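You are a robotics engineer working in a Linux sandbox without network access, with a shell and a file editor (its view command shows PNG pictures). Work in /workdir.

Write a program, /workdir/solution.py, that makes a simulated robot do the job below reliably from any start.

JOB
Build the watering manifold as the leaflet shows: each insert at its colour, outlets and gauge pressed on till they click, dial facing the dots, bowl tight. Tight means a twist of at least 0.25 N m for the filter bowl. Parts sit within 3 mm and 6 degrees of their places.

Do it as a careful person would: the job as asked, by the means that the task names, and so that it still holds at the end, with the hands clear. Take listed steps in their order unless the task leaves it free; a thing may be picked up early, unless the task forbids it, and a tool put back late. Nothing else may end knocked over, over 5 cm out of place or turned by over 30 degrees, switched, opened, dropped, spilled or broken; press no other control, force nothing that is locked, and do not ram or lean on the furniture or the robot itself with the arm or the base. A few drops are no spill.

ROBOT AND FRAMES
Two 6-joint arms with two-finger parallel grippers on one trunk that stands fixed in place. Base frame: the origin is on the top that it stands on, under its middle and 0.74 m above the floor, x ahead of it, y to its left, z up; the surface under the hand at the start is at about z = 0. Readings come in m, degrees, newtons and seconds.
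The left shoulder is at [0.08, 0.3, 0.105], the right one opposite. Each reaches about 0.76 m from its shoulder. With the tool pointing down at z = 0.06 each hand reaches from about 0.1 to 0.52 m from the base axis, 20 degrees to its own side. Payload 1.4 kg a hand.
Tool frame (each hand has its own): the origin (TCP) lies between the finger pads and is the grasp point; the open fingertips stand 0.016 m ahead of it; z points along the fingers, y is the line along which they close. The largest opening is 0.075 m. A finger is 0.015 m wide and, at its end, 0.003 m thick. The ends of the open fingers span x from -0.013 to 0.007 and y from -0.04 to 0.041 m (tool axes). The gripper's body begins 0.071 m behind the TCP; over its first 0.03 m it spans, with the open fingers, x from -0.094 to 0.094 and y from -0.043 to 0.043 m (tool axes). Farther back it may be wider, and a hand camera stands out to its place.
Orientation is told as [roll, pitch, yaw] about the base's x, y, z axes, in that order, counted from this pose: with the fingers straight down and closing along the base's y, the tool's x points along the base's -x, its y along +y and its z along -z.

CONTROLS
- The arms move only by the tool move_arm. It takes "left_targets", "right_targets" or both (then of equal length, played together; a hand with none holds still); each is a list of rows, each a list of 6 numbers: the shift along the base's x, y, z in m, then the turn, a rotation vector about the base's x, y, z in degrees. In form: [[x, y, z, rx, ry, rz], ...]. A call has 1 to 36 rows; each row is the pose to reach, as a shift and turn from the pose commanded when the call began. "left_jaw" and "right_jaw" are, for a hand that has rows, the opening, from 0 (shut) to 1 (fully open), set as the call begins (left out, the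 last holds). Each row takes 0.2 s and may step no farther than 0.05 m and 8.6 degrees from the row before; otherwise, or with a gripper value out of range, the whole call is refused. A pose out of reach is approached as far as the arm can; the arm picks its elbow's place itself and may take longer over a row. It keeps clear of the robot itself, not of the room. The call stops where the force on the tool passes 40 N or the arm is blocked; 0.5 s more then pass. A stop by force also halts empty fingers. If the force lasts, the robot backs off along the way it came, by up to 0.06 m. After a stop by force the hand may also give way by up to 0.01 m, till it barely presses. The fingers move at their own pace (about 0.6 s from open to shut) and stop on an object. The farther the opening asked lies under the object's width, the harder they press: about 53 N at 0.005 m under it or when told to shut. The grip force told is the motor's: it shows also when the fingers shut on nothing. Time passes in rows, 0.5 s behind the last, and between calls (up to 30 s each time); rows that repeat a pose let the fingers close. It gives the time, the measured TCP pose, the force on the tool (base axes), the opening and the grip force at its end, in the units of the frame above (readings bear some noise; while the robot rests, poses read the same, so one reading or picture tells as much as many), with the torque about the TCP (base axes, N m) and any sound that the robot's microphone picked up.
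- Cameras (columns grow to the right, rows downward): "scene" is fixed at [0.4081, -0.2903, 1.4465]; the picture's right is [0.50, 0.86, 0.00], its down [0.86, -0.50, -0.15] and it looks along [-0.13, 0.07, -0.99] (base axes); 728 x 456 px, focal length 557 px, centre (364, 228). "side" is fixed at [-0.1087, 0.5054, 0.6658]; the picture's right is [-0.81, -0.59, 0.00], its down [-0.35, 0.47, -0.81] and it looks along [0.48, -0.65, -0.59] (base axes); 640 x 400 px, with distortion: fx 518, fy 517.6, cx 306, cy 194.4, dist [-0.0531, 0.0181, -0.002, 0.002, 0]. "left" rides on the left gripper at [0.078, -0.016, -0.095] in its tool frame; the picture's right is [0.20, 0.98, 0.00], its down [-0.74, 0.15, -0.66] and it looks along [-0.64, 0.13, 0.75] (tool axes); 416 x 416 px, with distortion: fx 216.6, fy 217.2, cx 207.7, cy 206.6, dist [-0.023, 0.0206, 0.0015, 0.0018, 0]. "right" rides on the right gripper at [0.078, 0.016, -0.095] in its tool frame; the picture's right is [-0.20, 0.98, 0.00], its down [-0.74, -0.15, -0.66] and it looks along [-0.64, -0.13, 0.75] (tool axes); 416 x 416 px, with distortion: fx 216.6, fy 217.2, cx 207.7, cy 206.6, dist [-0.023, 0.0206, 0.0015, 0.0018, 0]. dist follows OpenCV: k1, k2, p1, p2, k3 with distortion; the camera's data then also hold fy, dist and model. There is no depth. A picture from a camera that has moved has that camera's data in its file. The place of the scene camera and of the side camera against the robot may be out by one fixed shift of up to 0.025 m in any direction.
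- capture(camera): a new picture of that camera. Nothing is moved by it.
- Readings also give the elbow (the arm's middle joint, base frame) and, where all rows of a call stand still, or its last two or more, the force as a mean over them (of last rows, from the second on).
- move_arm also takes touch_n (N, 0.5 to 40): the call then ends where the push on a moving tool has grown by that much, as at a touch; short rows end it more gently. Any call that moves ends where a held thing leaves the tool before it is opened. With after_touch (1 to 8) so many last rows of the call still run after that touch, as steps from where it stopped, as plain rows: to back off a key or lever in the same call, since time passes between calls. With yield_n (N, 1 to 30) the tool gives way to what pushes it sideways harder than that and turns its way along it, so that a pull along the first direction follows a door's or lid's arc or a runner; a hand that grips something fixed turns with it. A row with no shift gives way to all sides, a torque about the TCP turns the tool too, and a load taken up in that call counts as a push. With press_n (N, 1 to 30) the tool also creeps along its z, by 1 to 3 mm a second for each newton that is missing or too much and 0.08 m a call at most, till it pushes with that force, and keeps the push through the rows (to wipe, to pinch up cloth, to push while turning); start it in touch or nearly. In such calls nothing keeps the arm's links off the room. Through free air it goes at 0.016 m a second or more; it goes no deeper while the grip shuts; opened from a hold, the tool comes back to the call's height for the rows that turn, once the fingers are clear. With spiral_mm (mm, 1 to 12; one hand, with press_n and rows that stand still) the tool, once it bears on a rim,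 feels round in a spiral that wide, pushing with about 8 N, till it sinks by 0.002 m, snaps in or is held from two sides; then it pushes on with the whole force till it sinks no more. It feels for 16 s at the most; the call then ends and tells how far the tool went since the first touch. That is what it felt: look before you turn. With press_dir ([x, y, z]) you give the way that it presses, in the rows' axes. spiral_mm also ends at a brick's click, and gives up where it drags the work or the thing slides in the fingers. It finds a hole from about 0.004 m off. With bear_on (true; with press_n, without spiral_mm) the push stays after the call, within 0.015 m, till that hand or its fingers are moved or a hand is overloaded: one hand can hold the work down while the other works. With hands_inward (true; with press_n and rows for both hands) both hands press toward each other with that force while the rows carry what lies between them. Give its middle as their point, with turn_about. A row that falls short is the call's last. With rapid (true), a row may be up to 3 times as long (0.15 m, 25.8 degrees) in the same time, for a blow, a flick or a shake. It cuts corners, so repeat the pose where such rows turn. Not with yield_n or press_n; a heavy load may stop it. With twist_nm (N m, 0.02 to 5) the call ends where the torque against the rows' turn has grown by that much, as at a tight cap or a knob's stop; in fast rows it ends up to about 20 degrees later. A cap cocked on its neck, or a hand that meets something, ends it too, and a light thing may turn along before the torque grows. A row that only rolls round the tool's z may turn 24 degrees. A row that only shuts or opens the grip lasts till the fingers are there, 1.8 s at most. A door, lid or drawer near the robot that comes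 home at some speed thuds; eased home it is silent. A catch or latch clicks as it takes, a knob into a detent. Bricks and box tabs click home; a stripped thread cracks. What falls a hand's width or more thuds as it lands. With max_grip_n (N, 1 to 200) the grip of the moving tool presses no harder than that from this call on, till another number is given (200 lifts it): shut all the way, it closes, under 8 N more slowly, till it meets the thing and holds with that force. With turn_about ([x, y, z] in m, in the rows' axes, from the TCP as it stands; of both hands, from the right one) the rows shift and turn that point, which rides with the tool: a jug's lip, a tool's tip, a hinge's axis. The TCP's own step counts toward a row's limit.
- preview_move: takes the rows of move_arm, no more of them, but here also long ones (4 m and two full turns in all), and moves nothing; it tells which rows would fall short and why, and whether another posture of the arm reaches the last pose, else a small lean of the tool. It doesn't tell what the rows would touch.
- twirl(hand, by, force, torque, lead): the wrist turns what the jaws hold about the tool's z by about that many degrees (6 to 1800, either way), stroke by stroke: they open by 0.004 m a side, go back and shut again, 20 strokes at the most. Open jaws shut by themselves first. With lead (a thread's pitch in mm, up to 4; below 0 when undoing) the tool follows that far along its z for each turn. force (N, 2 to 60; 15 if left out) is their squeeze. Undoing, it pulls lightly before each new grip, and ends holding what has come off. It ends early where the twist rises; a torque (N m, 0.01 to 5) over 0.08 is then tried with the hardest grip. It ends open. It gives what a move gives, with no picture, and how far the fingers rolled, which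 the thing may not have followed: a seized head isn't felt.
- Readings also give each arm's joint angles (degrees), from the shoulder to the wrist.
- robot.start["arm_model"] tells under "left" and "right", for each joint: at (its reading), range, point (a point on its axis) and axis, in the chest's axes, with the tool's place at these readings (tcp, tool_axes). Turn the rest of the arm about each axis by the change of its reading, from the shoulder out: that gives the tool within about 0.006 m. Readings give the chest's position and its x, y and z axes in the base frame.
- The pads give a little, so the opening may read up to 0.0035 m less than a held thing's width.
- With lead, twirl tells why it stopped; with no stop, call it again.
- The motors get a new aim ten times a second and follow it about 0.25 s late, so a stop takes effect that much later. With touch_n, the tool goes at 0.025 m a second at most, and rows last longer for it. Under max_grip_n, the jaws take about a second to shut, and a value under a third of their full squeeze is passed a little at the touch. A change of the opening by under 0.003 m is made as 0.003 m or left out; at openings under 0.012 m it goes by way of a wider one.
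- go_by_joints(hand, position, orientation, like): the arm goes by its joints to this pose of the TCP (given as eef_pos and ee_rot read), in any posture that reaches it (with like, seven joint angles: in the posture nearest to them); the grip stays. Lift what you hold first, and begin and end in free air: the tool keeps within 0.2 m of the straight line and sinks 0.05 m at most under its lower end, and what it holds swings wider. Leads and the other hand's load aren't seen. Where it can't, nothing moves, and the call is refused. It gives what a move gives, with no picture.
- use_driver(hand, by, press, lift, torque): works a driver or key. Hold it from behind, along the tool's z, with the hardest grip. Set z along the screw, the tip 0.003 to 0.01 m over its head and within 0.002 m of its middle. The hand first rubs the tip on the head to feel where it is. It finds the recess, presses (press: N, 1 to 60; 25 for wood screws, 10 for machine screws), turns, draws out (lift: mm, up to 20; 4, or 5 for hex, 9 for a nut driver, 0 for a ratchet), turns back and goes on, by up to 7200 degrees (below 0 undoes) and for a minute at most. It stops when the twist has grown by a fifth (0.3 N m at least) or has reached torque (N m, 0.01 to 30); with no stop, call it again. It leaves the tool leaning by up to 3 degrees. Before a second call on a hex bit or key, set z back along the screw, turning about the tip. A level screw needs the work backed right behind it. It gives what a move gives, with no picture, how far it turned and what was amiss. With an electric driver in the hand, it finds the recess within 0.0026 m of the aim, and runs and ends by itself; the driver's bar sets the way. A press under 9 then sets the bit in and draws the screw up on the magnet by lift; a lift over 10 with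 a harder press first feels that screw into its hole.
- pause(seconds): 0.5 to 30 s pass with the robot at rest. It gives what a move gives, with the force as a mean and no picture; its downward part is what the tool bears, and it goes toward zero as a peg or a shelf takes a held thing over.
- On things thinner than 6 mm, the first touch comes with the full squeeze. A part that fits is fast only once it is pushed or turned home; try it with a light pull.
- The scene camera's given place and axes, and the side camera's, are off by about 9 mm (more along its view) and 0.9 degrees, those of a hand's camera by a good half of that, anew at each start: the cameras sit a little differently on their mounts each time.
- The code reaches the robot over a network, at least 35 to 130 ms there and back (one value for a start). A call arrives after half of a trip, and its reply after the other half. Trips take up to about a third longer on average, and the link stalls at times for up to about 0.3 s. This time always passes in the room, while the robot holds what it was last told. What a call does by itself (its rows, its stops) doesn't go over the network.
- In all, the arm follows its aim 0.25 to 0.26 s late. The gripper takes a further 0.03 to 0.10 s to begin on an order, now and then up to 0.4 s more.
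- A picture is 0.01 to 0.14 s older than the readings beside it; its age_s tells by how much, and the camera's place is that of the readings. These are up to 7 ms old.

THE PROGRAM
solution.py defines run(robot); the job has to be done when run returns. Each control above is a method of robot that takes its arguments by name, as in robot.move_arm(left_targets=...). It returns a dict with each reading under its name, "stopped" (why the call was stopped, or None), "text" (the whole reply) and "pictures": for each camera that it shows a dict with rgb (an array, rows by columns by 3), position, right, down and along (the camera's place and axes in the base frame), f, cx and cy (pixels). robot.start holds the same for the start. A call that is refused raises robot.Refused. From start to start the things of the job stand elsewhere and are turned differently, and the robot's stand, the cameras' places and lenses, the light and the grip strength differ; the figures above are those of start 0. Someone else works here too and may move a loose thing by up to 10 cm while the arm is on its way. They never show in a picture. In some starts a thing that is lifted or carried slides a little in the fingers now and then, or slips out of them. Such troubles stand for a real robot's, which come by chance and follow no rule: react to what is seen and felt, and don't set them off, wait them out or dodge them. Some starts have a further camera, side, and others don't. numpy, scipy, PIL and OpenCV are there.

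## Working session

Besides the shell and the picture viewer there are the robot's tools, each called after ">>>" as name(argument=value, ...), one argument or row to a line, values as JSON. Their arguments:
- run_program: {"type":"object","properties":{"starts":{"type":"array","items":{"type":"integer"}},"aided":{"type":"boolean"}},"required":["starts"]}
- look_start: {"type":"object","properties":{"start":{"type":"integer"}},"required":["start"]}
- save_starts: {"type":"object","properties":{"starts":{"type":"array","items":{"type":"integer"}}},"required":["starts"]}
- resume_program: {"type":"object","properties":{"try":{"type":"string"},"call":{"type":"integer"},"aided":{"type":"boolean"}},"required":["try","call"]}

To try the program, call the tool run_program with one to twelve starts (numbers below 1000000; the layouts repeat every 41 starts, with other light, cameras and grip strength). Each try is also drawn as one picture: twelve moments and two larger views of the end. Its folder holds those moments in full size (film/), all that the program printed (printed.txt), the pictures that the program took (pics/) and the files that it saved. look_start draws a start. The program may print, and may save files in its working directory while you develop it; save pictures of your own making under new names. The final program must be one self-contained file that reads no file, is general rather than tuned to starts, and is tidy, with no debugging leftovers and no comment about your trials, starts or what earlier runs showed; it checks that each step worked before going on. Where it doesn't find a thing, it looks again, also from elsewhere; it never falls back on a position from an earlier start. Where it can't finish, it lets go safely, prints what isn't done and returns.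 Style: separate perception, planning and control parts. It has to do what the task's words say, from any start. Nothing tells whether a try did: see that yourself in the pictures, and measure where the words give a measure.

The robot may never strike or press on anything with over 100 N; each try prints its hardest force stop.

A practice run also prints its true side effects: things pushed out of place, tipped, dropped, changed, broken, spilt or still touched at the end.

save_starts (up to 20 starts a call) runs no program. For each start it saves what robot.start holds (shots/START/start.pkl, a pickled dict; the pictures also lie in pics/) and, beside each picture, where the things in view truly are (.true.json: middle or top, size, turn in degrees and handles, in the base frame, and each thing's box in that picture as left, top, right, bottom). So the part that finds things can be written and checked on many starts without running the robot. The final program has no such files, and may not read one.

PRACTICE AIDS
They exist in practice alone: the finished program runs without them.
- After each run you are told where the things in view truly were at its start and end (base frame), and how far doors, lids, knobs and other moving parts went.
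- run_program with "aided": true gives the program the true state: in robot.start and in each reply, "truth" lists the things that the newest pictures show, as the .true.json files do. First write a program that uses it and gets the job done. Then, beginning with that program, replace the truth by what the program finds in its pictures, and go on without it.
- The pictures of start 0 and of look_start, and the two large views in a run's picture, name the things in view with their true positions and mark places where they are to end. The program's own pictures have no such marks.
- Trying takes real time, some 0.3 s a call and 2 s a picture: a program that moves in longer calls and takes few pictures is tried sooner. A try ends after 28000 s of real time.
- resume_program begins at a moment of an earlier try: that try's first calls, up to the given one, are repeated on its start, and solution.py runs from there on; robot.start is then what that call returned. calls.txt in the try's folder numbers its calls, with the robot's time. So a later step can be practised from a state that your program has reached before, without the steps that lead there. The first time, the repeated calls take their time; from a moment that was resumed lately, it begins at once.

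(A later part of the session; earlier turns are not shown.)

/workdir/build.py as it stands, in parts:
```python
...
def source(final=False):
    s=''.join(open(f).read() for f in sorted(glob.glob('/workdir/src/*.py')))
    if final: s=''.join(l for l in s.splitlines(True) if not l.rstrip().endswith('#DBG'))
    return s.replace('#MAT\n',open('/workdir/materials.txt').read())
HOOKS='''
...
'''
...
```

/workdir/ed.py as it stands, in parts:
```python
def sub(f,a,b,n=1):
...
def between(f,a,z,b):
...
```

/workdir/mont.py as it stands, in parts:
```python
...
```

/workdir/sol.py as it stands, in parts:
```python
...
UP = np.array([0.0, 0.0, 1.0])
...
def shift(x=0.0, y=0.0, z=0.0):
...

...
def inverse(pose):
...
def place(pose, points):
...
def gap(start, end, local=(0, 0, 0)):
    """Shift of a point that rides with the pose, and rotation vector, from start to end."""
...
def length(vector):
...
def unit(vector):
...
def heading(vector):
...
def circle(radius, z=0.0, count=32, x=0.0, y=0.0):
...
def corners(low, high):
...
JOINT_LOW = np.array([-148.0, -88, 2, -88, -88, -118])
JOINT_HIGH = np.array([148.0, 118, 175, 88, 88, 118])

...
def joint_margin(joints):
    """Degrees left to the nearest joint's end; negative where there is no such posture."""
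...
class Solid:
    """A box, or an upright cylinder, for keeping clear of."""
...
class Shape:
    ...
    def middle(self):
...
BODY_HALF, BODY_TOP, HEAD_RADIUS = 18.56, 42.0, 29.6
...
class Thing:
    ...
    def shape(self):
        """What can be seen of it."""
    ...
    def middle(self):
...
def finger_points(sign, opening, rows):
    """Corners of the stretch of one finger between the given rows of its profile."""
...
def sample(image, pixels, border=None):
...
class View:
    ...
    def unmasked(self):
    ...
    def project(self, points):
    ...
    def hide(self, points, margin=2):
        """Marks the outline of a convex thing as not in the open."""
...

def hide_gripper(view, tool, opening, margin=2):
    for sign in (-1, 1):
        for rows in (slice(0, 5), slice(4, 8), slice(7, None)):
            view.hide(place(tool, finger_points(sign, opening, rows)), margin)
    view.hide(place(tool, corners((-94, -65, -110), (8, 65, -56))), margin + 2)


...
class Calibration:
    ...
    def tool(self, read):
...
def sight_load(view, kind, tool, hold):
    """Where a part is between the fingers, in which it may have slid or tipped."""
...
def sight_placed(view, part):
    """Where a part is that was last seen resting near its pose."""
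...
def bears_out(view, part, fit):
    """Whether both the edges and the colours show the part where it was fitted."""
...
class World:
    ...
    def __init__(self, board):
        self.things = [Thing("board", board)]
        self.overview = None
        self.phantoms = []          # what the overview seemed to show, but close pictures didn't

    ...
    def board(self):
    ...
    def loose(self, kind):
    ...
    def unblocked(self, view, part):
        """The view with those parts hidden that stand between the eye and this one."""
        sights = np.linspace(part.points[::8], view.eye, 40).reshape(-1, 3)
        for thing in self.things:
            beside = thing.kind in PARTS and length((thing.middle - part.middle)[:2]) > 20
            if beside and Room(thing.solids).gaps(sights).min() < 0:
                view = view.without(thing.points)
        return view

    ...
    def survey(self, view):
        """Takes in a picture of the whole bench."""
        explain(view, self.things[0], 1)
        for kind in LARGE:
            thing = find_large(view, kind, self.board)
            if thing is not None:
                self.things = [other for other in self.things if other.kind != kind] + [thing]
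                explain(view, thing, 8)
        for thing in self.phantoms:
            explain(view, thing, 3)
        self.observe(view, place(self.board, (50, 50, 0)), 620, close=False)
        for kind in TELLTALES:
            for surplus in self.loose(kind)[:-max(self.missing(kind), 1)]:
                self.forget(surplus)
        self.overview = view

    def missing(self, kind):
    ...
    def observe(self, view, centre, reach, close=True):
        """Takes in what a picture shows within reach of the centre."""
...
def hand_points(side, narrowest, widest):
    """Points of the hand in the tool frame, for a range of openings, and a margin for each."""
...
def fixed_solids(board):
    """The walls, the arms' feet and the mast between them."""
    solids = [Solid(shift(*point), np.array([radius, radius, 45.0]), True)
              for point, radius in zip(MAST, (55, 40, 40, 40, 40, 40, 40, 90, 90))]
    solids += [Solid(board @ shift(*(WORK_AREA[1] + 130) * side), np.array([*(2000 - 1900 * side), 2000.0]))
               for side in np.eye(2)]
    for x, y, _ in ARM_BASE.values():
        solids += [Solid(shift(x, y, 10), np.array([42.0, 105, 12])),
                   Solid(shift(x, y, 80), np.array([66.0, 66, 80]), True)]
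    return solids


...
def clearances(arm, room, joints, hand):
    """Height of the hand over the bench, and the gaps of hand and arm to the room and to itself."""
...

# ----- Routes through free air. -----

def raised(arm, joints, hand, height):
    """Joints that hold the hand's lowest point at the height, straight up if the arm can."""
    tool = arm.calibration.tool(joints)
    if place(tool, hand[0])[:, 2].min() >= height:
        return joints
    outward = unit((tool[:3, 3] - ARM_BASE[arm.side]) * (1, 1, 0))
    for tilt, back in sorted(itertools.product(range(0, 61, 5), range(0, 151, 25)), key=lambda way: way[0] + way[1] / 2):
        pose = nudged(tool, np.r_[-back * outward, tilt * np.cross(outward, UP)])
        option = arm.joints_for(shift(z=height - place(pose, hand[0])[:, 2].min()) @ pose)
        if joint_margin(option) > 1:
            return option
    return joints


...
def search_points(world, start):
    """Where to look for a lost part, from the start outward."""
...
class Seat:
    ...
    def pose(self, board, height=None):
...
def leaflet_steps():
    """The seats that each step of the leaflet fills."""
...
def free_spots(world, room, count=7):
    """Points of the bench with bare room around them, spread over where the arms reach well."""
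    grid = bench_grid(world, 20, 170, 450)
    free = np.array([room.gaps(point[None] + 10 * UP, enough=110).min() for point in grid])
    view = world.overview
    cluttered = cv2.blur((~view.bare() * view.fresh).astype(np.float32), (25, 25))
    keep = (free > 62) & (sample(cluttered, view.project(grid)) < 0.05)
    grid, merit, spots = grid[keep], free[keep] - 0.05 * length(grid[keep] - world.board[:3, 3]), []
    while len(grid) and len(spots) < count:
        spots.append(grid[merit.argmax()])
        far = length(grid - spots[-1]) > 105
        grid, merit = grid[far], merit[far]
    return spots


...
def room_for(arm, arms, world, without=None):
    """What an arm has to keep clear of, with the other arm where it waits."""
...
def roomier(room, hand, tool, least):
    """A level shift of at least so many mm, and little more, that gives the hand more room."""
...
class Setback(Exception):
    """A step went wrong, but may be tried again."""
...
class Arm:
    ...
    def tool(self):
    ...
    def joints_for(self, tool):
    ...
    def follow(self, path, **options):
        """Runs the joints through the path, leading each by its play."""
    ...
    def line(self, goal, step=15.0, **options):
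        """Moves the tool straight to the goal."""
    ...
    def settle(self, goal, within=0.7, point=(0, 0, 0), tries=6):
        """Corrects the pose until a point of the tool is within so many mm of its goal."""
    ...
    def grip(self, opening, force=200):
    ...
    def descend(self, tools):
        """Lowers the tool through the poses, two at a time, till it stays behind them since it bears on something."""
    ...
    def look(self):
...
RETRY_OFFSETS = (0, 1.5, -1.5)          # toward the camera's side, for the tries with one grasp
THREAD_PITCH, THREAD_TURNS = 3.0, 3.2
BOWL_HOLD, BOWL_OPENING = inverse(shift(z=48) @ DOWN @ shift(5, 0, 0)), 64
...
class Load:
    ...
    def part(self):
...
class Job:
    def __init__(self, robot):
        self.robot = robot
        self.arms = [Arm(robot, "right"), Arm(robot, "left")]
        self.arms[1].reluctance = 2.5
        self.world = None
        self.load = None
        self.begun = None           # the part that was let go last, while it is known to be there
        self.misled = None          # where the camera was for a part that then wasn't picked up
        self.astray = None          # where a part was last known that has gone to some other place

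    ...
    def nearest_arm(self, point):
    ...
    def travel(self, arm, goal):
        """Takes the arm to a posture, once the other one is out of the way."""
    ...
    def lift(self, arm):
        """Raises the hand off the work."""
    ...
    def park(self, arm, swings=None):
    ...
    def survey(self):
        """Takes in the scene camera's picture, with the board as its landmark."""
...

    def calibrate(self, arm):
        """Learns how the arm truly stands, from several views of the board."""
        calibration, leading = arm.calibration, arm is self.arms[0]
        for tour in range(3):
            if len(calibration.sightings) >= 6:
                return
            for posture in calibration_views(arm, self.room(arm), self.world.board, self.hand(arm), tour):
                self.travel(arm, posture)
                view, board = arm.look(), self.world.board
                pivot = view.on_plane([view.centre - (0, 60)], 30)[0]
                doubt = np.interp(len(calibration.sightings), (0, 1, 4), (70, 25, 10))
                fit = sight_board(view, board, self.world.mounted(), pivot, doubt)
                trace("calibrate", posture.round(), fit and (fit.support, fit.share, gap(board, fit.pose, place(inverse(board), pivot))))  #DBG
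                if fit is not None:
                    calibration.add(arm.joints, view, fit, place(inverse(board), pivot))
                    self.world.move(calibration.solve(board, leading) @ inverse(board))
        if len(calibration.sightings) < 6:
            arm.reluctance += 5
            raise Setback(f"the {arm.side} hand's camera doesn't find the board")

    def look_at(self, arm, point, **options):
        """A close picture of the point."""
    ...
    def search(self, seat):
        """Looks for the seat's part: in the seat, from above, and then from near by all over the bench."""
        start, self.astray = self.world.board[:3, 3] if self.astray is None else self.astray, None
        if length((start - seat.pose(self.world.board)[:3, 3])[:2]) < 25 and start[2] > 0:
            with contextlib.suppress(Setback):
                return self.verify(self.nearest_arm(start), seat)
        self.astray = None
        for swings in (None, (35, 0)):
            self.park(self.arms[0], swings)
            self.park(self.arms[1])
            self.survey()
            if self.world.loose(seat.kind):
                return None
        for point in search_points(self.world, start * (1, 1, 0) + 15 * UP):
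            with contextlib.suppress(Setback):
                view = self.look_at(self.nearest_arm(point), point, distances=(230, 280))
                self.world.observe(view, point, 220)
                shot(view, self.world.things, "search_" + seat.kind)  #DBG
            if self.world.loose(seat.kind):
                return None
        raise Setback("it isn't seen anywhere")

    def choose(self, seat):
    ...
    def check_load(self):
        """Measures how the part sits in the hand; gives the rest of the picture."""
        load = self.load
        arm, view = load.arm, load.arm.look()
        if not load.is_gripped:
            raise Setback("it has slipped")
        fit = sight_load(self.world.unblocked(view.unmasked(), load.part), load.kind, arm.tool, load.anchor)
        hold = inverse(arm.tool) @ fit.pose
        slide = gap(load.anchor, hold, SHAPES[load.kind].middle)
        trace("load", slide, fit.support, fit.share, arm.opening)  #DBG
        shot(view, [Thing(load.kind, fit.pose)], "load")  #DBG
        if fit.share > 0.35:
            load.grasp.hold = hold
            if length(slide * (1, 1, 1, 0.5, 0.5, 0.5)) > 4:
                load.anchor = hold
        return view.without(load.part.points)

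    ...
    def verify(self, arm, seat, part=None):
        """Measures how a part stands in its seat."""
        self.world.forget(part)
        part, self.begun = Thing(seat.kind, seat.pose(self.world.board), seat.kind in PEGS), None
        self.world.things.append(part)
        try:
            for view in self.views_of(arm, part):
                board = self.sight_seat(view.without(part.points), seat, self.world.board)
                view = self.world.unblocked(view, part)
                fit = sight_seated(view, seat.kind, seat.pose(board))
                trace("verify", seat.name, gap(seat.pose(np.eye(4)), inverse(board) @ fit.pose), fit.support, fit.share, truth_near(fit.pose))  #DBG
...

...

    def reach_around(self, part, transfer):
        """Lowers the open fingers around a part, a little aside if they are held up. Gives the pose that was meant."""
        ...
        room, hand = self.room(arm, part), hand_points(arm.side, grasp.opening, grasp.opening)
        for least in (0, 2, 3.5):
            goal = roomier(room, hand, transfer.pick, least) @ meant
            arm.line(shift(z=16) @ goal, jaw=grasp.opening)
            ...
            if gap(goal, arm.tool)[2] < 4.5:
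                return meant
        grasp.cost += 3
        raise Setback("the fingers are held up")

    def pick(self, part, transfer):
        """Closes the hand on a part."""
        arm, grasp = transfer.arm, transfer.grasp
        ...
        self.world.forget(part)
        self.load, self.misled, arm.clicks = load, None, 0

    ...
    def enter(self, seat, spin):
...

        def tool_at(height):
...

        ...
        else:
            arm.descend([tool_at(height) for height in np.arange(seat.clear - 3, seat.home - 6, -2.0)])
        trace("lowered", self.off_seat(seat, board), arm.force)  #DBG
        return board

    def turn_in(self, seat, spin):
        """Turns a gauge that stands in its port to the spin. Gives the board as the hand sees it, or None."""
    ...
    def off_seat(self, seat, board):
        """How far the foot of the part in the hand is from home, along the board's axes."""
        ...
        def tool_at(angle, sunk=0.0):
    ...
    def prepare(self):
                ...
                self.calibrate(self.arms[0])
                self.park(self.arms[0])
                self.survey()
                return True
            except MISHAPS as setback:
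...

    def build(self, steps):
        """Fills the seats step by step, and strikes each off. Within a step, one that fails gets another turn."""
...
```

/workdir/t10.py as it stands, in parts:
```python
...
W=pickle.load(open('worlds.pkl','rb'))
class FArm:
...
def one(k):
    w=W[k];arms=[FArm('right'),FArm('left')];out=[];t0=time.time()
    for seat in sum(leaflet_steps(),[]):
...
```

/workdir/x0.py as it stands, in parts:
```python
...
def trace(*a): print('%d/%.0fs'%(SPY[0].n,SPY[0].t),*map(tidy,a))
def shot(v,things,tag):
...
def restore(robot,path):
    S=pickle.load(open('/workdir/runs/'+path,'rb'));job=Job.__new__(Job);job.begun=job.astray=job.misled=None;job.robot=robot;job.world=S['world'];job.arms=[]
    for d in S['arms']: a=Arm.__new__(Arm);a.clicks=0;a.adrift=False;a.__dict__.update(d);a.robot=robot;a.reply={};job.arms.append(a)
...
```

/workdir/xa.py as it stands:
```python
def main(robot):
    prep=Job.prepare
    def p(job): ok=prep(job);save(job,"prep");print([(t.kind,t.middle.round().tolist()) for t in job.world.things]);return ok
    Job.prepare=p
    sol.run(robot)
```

```bash
cd /workdir && cp -r src src_bak31 && cat > /tmp/e.py <<'E'
from ed import *
# 1 near finger
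sub('c','''def hide_gripper(view, tool, opening, margin=2):
    for sign in (-1, 1):
        for rows in (slice(0, 5), slice(4, 8), slice(7, None)):
            view.hide(place(tool, finger_points(sign, opening, rows)), margin)
    view.hide(place(tool, corners((-94, -65, -110), (8, 65, -56))), margin + 2)
''','''def hide_finger(view, tool, sign, opening, margin):
    for rows in (slice(0, 5), slice(4, 8), slice(7, None)):
        view.hide(place(tool, finger_points(sign, opening, rows)), margin)


def hide_gripper(view, tool, opening):
    for sign in (-1, 1):
        hide_finger(view, tool, sign, opening, 2)
    view.hide(place(tool, corners((-94, -65, -110), (8, 65, -56))), 4)


def view_of_load(view, tool, opening):
    """The view with no more of the gripper hidden than the finger that stands in front of a thin part."""
    view, aside = view.unmasked(), place(inverse(tool), view.eye)[1]
    if opening / 2 < abs(aside):
        hide_finger(view, tool, np.sign(aside), opening, 0)
    return view
''')
sub('f','''        fit = sight_load(self.world.unblocked(view.unmasked(), load.part), load.kind, arm.tool, load.anchor)
''','''        close = self.world.unblocked(view_of_load(view, arm.tool, arm.opening), load.part)
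        fit = sight_load(close, load.kind, arm.tool, load.anchor)
''')
# 3 own body
sub('a','JOINT_HIGH = np.array([148.0, 118, 175, 88, 88, 118])','JOINT_HIGH = np.array([148.0, 118, 149, 88, 88, 118])      # a tighter elbow brings the hand too near the shoulder')
sub('d','Solid(shift(x, y, 80), np.array([66.0, 66, 80]), True)]','Solid(shift(x, y, 80), np.array([90.0, 90, 80]), True)]')
sub('d','''    for tilt, back in sorted(itertools.product(range(0, 61, 5), range(0, 151, 25)), key=lambda way: way[0] + way[1] / 2):
''','''    ways = itertools.product(range(0, 61, 5), range(-75, 151, 25))
    for tilt, back in sorted(ways, key=lambda way: way[0] + abs(way[1]) / 2):
''')
sub('d','''# ----- Routes through free air. -----
''','''def least_gap(arm, room, tool, hand):
    """The room that the arm has with its tool at this pose; far below zero if it doesn't reach there."""
    joints = arm.joints_for(tool)
    return clearances(arm, room, joints, hand)[1].min() if joint_margin(joints) > -1 else -np.inf


def backed(tool, way):
    """The pose so many mm up from this one, in the plane of the pads, so that the fingers pass by a part."""
    return shift(*way * unit(UP - tool[2, 1] * tool[:3, 1])) @ tool


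# ----- Routes through free air. -----
''')
# 2, 4 reach_around
between('f','    def reach_around(self, part, transfer):','    def pick(self, part, transfer):','''    def sight_pick(self, part, transfer, room, hand):
        """Looks at a part from just over it. Gives the tool's pose for picking it up as it shows there.

        A part that doesn't show, as in the hand's shade, is trusted to be there once it has been found there anew.
        """
        view = self.world.unblocked(transfer.arm.look(), part)
        fit = sight_placed(view, part)
        trace("pregrasp", gap(part.pose, fit.pose, part.shape.middle), fit.support, fit.share)  #DBG
        shot(view, [Thing(part.kind, fit.pose, part.sunk)], "pregrasp")  #DBG
        if not bears_out(view, part, fit):
            if self.missed is None or length(part.middle - self.missed) > 6:
                self.missed, self.astray = part.middle, part.middle if part.middle[2] > BODY_TOP else None
                raise Setback("it isn't where it was seen")
            if fit.share < 0.4:
                return transfer.pick
        meant, part.pose = fit.pose @ inverse(part.pose) @ transfer.pick, fit.pose
        planned, left = (least_gap(transfer.arm, room, tool, hand) for tool in (transfer.pick, meant))
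        if left < min(planned, 0) - 5:
            self.begun = part
            raise Setback("the hand has no room as the part lies now")
        return meant

    def reach_around(self, part, transfer):
        """Lowers the open fingers around a part, a little aside if they are held up. Gives the pose that was meant."""
        arm, grasp = transfer.arm, transfer.grasp
        room, hand = self.room(arm, part), hand_points(arm.side, grasp.opening, grasp.opening)
        arm.grip(grasp.opening + 20)
        self.travel(arm, arm.joints_for(backed(transfer.pick, 25)))
        meant = self.sight_pick(part, transfer, room, hand)
        with grasp.at_stake():
            for least in (0, 2, 3.5):
                goal = roomier(room, hand, transfer.pick, least) @ meant
                arm.line(backed(goal, 16), jaw=grasp.opening)
                arm.settle(backed(goal, 16), 1.2 if length(gap(goal, meant)) < 0.5 else 0.8, (0, 0, 10), 3)
                arm.line(goal, 8)
                arm.settle(goal, 1.0, (0, 0, 10), 3)
                trace("reached", gap(meant, goal)[:2], gap(goal, arm.tool), arm.force)  #DBG
                if gap(goal, arm.tool)[2] < 4.5:
                    return meant
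            raise Setback("the fingers are held up")

''')
sub('f','''        with grasp.at_stake():
            for least''','''        try:
            for least''')
sub('f','''                    return meant
            raise Setback("the fingers are held up")
''','''                    return meant
            raise Setback("the fingers are held up")
        except Setback:
            grasp.cost += 3
            raise
''')
sub('f','''        self.astray = None          # where a part was last known''','''        self.missed = None          # where a part didn't show when the hand was over it
        self.astray = None          # where a part was last known''')
sub('f','self.load, self.misled, arm.clicks = load, None, 0','self.load, self.misled, self.missed, arm.clicks = load, None, None, 0')
sub('f','''        self.world.things.append(part)
        self.lift(arm)
        return part
''','''        self.world.things.append(part)
        if abs(arm.tool[2, 1]) > 0.15:
            arm.line(backed(arm.tool, 20), 7)
        self.lift(arm)
        return part
''')
# 5 overviews
sub('c','''        self.overview = None
''','''        self.overviews = []
''')
sub('c','''        self.overview = view
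''','''        self.overviews = [*self.overviews[-3:], view]

    def seen_bare(self, points):
        """Whether the latest overview that shows the bench around each point has nothing unknown there."""
        bare = np.zeros(len(points), bool)
        for view in self.overviews:
            shown, cluttered = (sample(cv2.blur(mask.astype(np.float32), (25, 25)), view.project(points), 0)
                                for mask in (view.open, ~view.bare() * view.fresh))
            bare = (bare | (shown > 0.95)) & (cluttered < 0.05)
        return bare
''')
sub('c','''        for thing in self.things:
            thing.pose = pose @ thing.pose
''','''        for thing in self.things + self.overviews:
            thing.pose = pose @ thing.pose
''')
sub('c',"# what the overview seemed to show, but close pictures didn't","# what an overview seemed to show, but close pictures didn't")
sub('d','''    view = world.overview
    cluttered = cv2.blur((~view.bare() * view.fresh).astype(np.float32), (25, 25))
    keep = (free > 62) & (sample(cluttered, view.project(grid)) < 0.05)
''','''    keep = (free > 62) & world.seen_bare(grid)
''')
sub('f','''    def calibrate(self, arm):
''','''    def survey_twice(self):
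        """Surveys the bench with the right arm drawn back to either side in turn, since it hides some of it."""
        for swings in ((35, 0, -55), None):
            self.park(self.arms[0], swings)
            self.park(self.arms[1])
            self.survey()

    def calibrate(self, arm):
''')
sub('f','''        for swings in (None, (35, 0)):
            self.park(self.arms[0], swings)
            self.park(self.arms[1])
            self.survey()
            if self.world.loose(seat.kind):
                return None
        for point in search_points(self.world, start * (1, 1, 0) + 15 * UP):
            with contextlib.suppress(Setback):
                view = self.look_at(self.nearest_arm(point), point, distances=(230, 280))
                self.world.observe(view, point, 220)
                shot(view, self.world.things, "search_" + seat.kind)  #DBG
            if self.world.loose(seat.kind):
                return None
        raise Setback("it isn't seen anywhere")
''','''        self.survey_twice()
        points = search_points(self.world, start * (1, 1, 0) + 15 * UP)
        while not self.world.loose(seat.kind):
            if not points:
                raise Setback("it isn't seen anywhere")
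            point = points.pop(0)
            with contextlib.suppress(Setback):
                view = self.look_at(self.nearest_arm(point), point, distances=(230, 280))
                self.world.observe(view, point, 220)
                shot(view, self.world.things, "search_" + seat.kind)  #DBG
        return None
''')
sub('f','''                self.park(self.arms[0])
                self.survey()
                return True''','''                self.survey_twice()
                return True''')
# 6 feel round
sub('f','''        else:
            arm.descend([tool_at(height) for height in np.arange(seat.clear - 3, seat.home - 6, -2.0)])
        trace("lowered", self.off_seat(seat, board), arm.force)  #DBG
        return board
''','''        else:
            self.feel_in(seat, board, tool_at)
        trace("lowered", self.off_seat(seat, board), arm.force)  #DBG
        return board

    def feel_in(self, seat, board, tool_at):
        """Lowers the part into its seat. Where it is held up early, it circles under a light push to find the way."""
        arm, height = self.load.arm, seat.clear - 1
        for radius in (*FEELING_RADII, None):
            arm.descend([tool_at(z) for z in np.arange(height - 2, seat.home - 6, -2.0)])
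            height = seat.home + self.off_seat(seat, board)[2]
            if height < seat.entered + 5 or radius is None:
                break
            trace("feel", radius, self.off_seat(seat, board), arm.force)  #DBG
            arm.follow([arm.joints_for(shift(*step) @ tool_at(height - 5)) for step in circle(radius, count=10)])
            height = max(seat.home + self.off_seat(seat, board)[2], seat.home)
''')
sub('f','''THREAD_PITCH, THREAD_TURNS''','''FEELING_RADII = (1.5, 2.5, 3.5)
THREAD_PITCH, THREAD_TURNS''')
E
./py /tmp/e.py && python3 build.py && grep -n "overview\b" *.py | grep -v "^sol" | head; sed -i 's/job.begun=job.astray=job.misled=None/job.begun=job.astray=job.misled=job.missed=None/' x0.py; grep -n "misled" d2.py; grep -n "def offline" -A12 d2.py
```

```text
t9.py:5:    w=W[k];v=w.overview;v.open[:]=1;B=w.board
61:def offline(path):
62-    import copy
63-    S=pickle.load(open('/workdir/runs/'+path,'rb'));job=Job.__new__(Job);job.robot=None;job.world=S['world'];job.arms=[]
64-    for d in S['arms']: a=Arm.__new__(Arm);a.__dict__.update(d);a.robot=None;a.reply={};job.arms.append(a)
65-    job.load=S['load'] and Load(job.arms[S['load'][0]],*S['load'][1:]);return job
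```

```bash
cd /workdir && sed -i 's/    w=W\[k\];arms=/    w=W[k];w.overviews=[w.overview];arms=/' t10.py && time ./py t10.py > /tmp/t10.txt 2>&1; sort -n /tmp/t10.txt | cut -c1-260
```

```text
0 24s outlet:9 r-122_>r40 | outlet:10 r70_>r40 | outlet:10 r-90_>r-58 | outlet:9 r-90_>r40 | bowl:7 r54>r-24 | gauge:NONE@[ 601. -211.   10.]
1 7s bowl:11 r-122_>r-50>r-12 | gauge:8 l54
2 16s outlet:9 r90_>r40 | bowl:11 r-110_>r-50>r-12 | gauge:NONE@[ 418. -275.   10.]
3 28s yellow:10 r-110_>r-58 | outlet:10 r-110_>r40 | outlet:10 r54_>r40 | outlet:10 r90_>r-58 | bowl:9 l54>r-12 | gauge:17 r70_>r-58>r-24
4 13s outlet:11 r110_>r40 | bowl:9 l54>r-12 | gauge:17 r70_>r-58>r-24
5 10s bowl:11 r-141_>r-58>r-24 | gauge:NONE@[ 422. -110.   10.]
6 16s outlet:8 r-90_>r40 | outlet:11 r-141_>r-58 | outlet:10 r-90_>r-58 | bowl:11 r-141_>r-58>r-24 | gauge:17 r124_>r-58>r-24
7 13s blue:9 r-110_>r46 | outlet:9 r-122_>r40 | bowl:11 r-132_>r-50>r-12 | gauge:17 r70_>r-58>r-24
8 6s bowl:11 r-110_>r-58>r-12 | gauge:19 r-110_>r-58>r-24
9 7s red:10 r-110_>r46 | bowl:10 r90_>r54>r-12
10 11s outlet:9 r-122_>r40 | outlet:10 r-110_>r-58 | bowl:9 l40>r-12 | gauge:17 r-110_>r-58>r-24
11 7s bowl:11 r-110_>r-50>r-12 | gauge:19 r70_>r-58>r-24
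12 13s red:10 r70_>r46 | outlet:9 r-90_>r40 | outlet:8 r-58 | bowl:11 r-110_>r-50>r-12 | gauge:17 r-110_>r-58>r-24
13 35s blue:11 r54 | yellow:15 r0_>r40 | outlet:10 r70_>r40 | outlet:9 r70_>r40 | bowl:12 r70_>r54>r-12 | gauge:13 r-90_>r-58
14 22s outlet:NONE@[707. -23.  15.] | outlet:11 l-122_>r46 | outlet:10 r-110_>r40 | outlet:11 r-110_>r54 | ring:NONE@[-9. 92. 11.] | bowl:10 l-58>r-12 | gauge:14 l54>r0
15 18s outlet:9 r-110_>r40 | outlet:12 r0_>r-58 | bowl:11 r-110_>r-50>r-12 | gauge:18 r-110_>r-58>r-24
16 13s blue:13 r-90_>r46 | outlet:9 r-122_>r40 | bowl:11 l40>r-12 | gauge:17 r70_>r-58>r-24
17 20s outlet:9 r-110_>r40 | outlet:11 r-90_>r-58 | outlet:8 r-90_>r40 | bowl:9 l54>r-12 | gauge:17 r-110_>r-58>r-24
18 7s bowl:11 r-141_>r-58>r-12 | gauge:13 r-58>r-24
19 20s outlet:9 r70_>r40 | outlet:11 r-141_>r-58 | outlet:8 r40>r0 | bowl:6 r46>r-12 | gauge:17 r70_>r-58>r-24
20 21s outlet:9 r-90_>r40 | outlet:10 r70_>r-58 | outlet:11 r90_>r40 | bowl:10 r-110_>r-50>r-12
21 21s yellow:13 r46 | outlet:9 r-110_>r40 | outlet:11 r110_>r-58 | bowl:7 r46>r-12 | gauge:9 r0>r-24
22 21s white:NONE@[ 732. -149.    8.] | outlet:10 r-70_>r-58 | bowl:11 r-122_>r-50>r-12 | gauge:17 r-110_>r-58>r-24
23 23s outlet:8 r90_>r40 | outlet:10 r90_>r40 | outlet:11 r-90_>r-58 | outlet:8 r-90_>r40 | bowl:7 r54>r-12 | gauge:18 r-90_>r-58>r-24
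24 23s blue:9 r54 | outlet:10 r70_>r40 | outlet:11 r90_>r-58 | bowl:6 r54>r-12
25 22s outlet:10 r-122_>r-58 | outlet:10 r-110_>r-58 | outlet:9 r-90_>r40 | outlet:9 r-90_>r40 | bowl:11 r-132_>r-50>r-12 | gauge:17 r110_>r-58>r-24
26 24s outlet:10 r-90_>r-58 | outlet:10 r54_>r40 | bowl:7 r54>r-12 | gauge:NONE@[ 396. -154.   10.]
27 19s outlet:8 r70_>r40 | outlet:11 r-90_>r-58 | outlet:9 r70_>r40 | outlet:9 r-110_>r40 | bowl:9 l40>r-12
28 19s outlet:10 r70_>r40 | outlet:10 r-90_>r-58 | bowl:7 r40>r-12 | gauge:18 r90_>r-58>r-24
29 9s green:9 r-110_>r46 | outlet:9 r-90_>r40 | outlet:7 r-58 | bowl:6 r54>r-12
30 15s blue:13 r70_>r40 | bowl:9 l54>r-12 | gauge:17 r-90_>r-58>r-24
31 9s bowl:12 r110_>r-50>r-24 | gauge:18 r-110_>r-58>r-24
32 20s outlet:8 r-110_>r40 | outlet:10 r-90_>r-58 | outlet:8 r90_>r40 | bowl:12 r-110_>r-58>r-24 | gauge:18 r-110_>r-58>r-24
33 19s outlet:9 r-122_>r46 | outlet:10 r-110_>r-58 | outlet:10 r90_>r-58 | bowl:7 r-58>r-24 | gauge:17 r-110_>r-58>r-24
34 13s outlet:10 r-110_>r-58 | bowl:11 r-141_>r-58>r-12 | gauge:17 r70_>r-58>r-24
35 21s outlet:9 r-110_>r54 | outlet:10 r70_>r-58 | outlet:10 r-122_>r-58 | bowl:7 r40>r-12 | gauge:17 r70_>r-58>r-24
36 20s outlet:9 r-122_>r40 | outlet:10 r-110_>r-58 | outlet:9 r90_>r40 | bowl:11 r90_>r54>r-12 | gauge:17 r-110_>r-58>r-24
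37 22s white:NONE@[746. -55.  14.] | outlet:11 r70_>r40 | outlet:10 r-110_>r-58 | outlet:10 r-90_>r-58 | bowl:6 r40>r-12 | gauge:17 r-110_>r-58>r-24
38 19s outlet:10 r-110_>r40 | outlet:10 r70_>r40 | outlet:10 r-90_>r-58 | bowl:7 r54>r-12 | gauge:17 r70_>r-58>r-24
39 13s outlet:9 r-110_>r46 | outlet:10 r-110_>r-58 | bowl:9 l40>r-12 | gauge:17 r70_>r-58>r-24
40 23s outlet:9 r-122_>r54 | outlet:10 r70_>r40 | outlet:12 r-90_>r-58 | bowl:8 r54>r-24 | gauge:17 r124_>r-58>r-24
real	6m2.344s
user	11m35.525s
sys	0m1.104s
```

```bash
cd /workdir && cat > /tmp/t10b.py <<'E'
import sys
sys.argv=sys.argv[:1]
from t10 import *
import sol
for k in (2,5,26,0):
    w=W[k];w.overviews=[w.overview];arms=[FArm('right'),FArm('left')]
    for seat in sum(leaflet_steps(),[])[:-1]:
        parts=w.loose(seat.kind)
        if parts: w.things.remove(parts[0])
        w.things.append(Thing(seat.kind,seat.pose(w.board),mounted=True))
    seat=leaflet_steps()[-1][0];p=w.loose('gauge')[0]
    print(k,w.board[:3,3].round(),heading(w.board[:,0]).round(),[(t.kind,t.middle.round().tolist()) for t in w.things if not t.mounted])
    print(' spots',np.round(free_spots(w,room_for(arms[0],arms,w,p)))[:,:2].tolist(), 'open',w.overview.open.mean())
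E
./py /tmp/t10b.py
```

```text
2 [ 355. -386.    0.] -90.0 [('board', [346.0, -310.0, 30.0]), ('leaflet', [689.0, -337.0, 130.0]), ('case', [482.0, 209.0, 57.0]), ('hose', [474.0, -834.0, 31.0]), ('strip', [452.0, -455.0, 9.0]), ('holder', [457.0, -242.0, 11.0]), ('gauge', [418.0, -275.0, 10.0])]
 spots [[170.0, -500.0], [310.0, -660.0], [170.0, -100.0], [210.0, 0.0], [410.0, 20.0], [210.0, -400.0], [210.0, -200.0]] open 0.7619409
5 [ 347. -281.    0.] -90.0 [('board', [338.0, -206.0, 30.0]), ('leaflet', [679.0, -294.0, 130.0]), ('case', [472.0, 315.0, 57.0]), ('hose', [463.0, -725.0, 32.0]), ('strip', [445.0, -347.0, 9.0]), ('holder', [450.0, -137.0, 11.0]), ('gauge', [422.0, -110.0, 10.0])]
 spots [[170.0, -100.0], [170.0, -500.0], [170.0, 20.0], [170.0, -620.0], [450.0, 120.0], [230.0, 120.0], [210.0, -720.0]] open 0.76014256
26 [ 353. -287.    0.] -90.0 [('board', [344.0, -212.0, 30.0]), ('leaflet', [697.0, -214.0, 130.0]), ('case', [479.0, 307.0, 57.0]), ('hose', [473.0, -730.0, 32.0]), ('strip', [454.0, -355.0, 9.0]), ('holder', [456.0, -142.0, 11.0]), ('gauge', [396.0, -154.0, 10.0])]
 spots [[190.0, -480.0], [170.0, -100.0], [330.0, -560.0], [170.0, 20.0], [430.0, 120.0], [250.0, 120.0], [270.0, -680.0]] open 0.7718214
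0 [ 360. -274.    0.] -91.0 [('board', [353.0, -198.0, 30.0]), ('leaflet', [684.0, -211.0, 130.0]), ('case', [496.0, 321.0, 57.0]), ('hose', [473.0, -721.0, 31.0]), ('holder', [502.0, -162.0, 11.0]), ('rest', [448.0, -411.0, 6.0]), ('gauge', [601.0, -211.0, 10.0])]
 spots [[190.0, -120.0], [350.0, -540.0], [190.0, -480.0], [190.0, 0.0], [250.0, -580.0], [110.0, -560.0], [470.0, 120.0]] open 0.84807575
```

```bash
cd /workdir && mkdir -p /tmp/old && python3 - <<'E'
import glob,sys
sys.path.insert(0,'/workdir')
import build
s=''.join(open(f).read() for f in sorted(glob.glob('/workdir/src_bak31/*.py'))).replace('#MAT\n',open('/workdir/materials.txt').read())
open('/tmp/old/sol.py','w').write(s+build.HOOKS)
E
cp d2.py t10.py /tmp/old/ && PYTHONPATH=/tmp/old:/workdir python3 /tmp/old/t10.py 0 2 5 26 14 22 37 2>&1 | cut -c1-250;  grep -a -e "fetch" runs/029_start{0,2,5,26}/out.txt | awk -F: '{a[$1]=a[$1] "\n" $0} END{for(k in a) {n=split(a[k],x,"\n"); print x[n-2]; print x[n-1]; print x[n]}}' | cut -c1-170
```

```text
Traceback (most recent call last):
  File "/tmp/old/t10.py", line 2, in <module>
    from d2 import *
  File "/tmp/old/d2.py", line 1, in <module>
    import pickle,json,time,cv2,numpy as np
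ModuleNotFoundError: No module named 'cv2'
runs/029_start0/out.txt:714/920s fetch [ 230.  -600.    38.5] 1.21e-06 2.72 ((r -24 0)) [20.2  0.  57.5] 62
runs/029_start0/out.txt:876/1184s fetch [ 549.6 -205.5   10.1] 90 11.9 ((r -110 90) (r -58 0)) [ 28.2 -34.5   2.6] 57
runs/029_start0/out.txt:904/1220s fetch [  90.  -520.    10.2] 90 6.26 ((r -58 0)) [39.2  0.  36.3] 57
runs/029_start5/out.txt:679/885s fetch [ 250.  -620.    38.5] 1.71e-06 2.57 ((r -12 0)) [ 5.4  0.  48.9] 62
runs/029_start5/out.txt:826/1099s fetch [ 393.  -109.    33.5] 1.9 8.59 ((r 0 0) (r 0 0)) [-1.  0. 55.] 57
runs/029_start5/out.txt:864/1140s fetch [ 335.1 -123.4   78.3] 0 3.7 ((r 0 0)) [-1.  0. 55.] 33
runs/029_start26/out.txt:710/916s fetch [473.2 107.1  25.3] 90 6.56 ((r 34 0) (r -12 0)) [-30.1   0.   53.1] 62
runs/029_start26/out.txt:734/950s fetch [ 190.  -500.    38.5] 0 2.67 ((r -12 0)) [ 5.4  0.  48.9] 62
runs/029_start26/out.txt:867/1144s fetch [ 395.8 -147.7   33.4] 0.042 4.29 ((r -24 0)) [17.3 -0.  51.1] 33grep: runs/029_start2/out.txt: No such file or directory
```

```bash
cd /workdir && python3 build.py x0.py xa.py && python3 lint.py sol.py | tail -5
```

```text
unused local a in truth_near
unused local a in checkpoint
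unused globals ['insert_shape', 'TILTS', 'run']
stored never read {'picture'}
long lines [1298, 1967, 2373, 2498, 2804]
```

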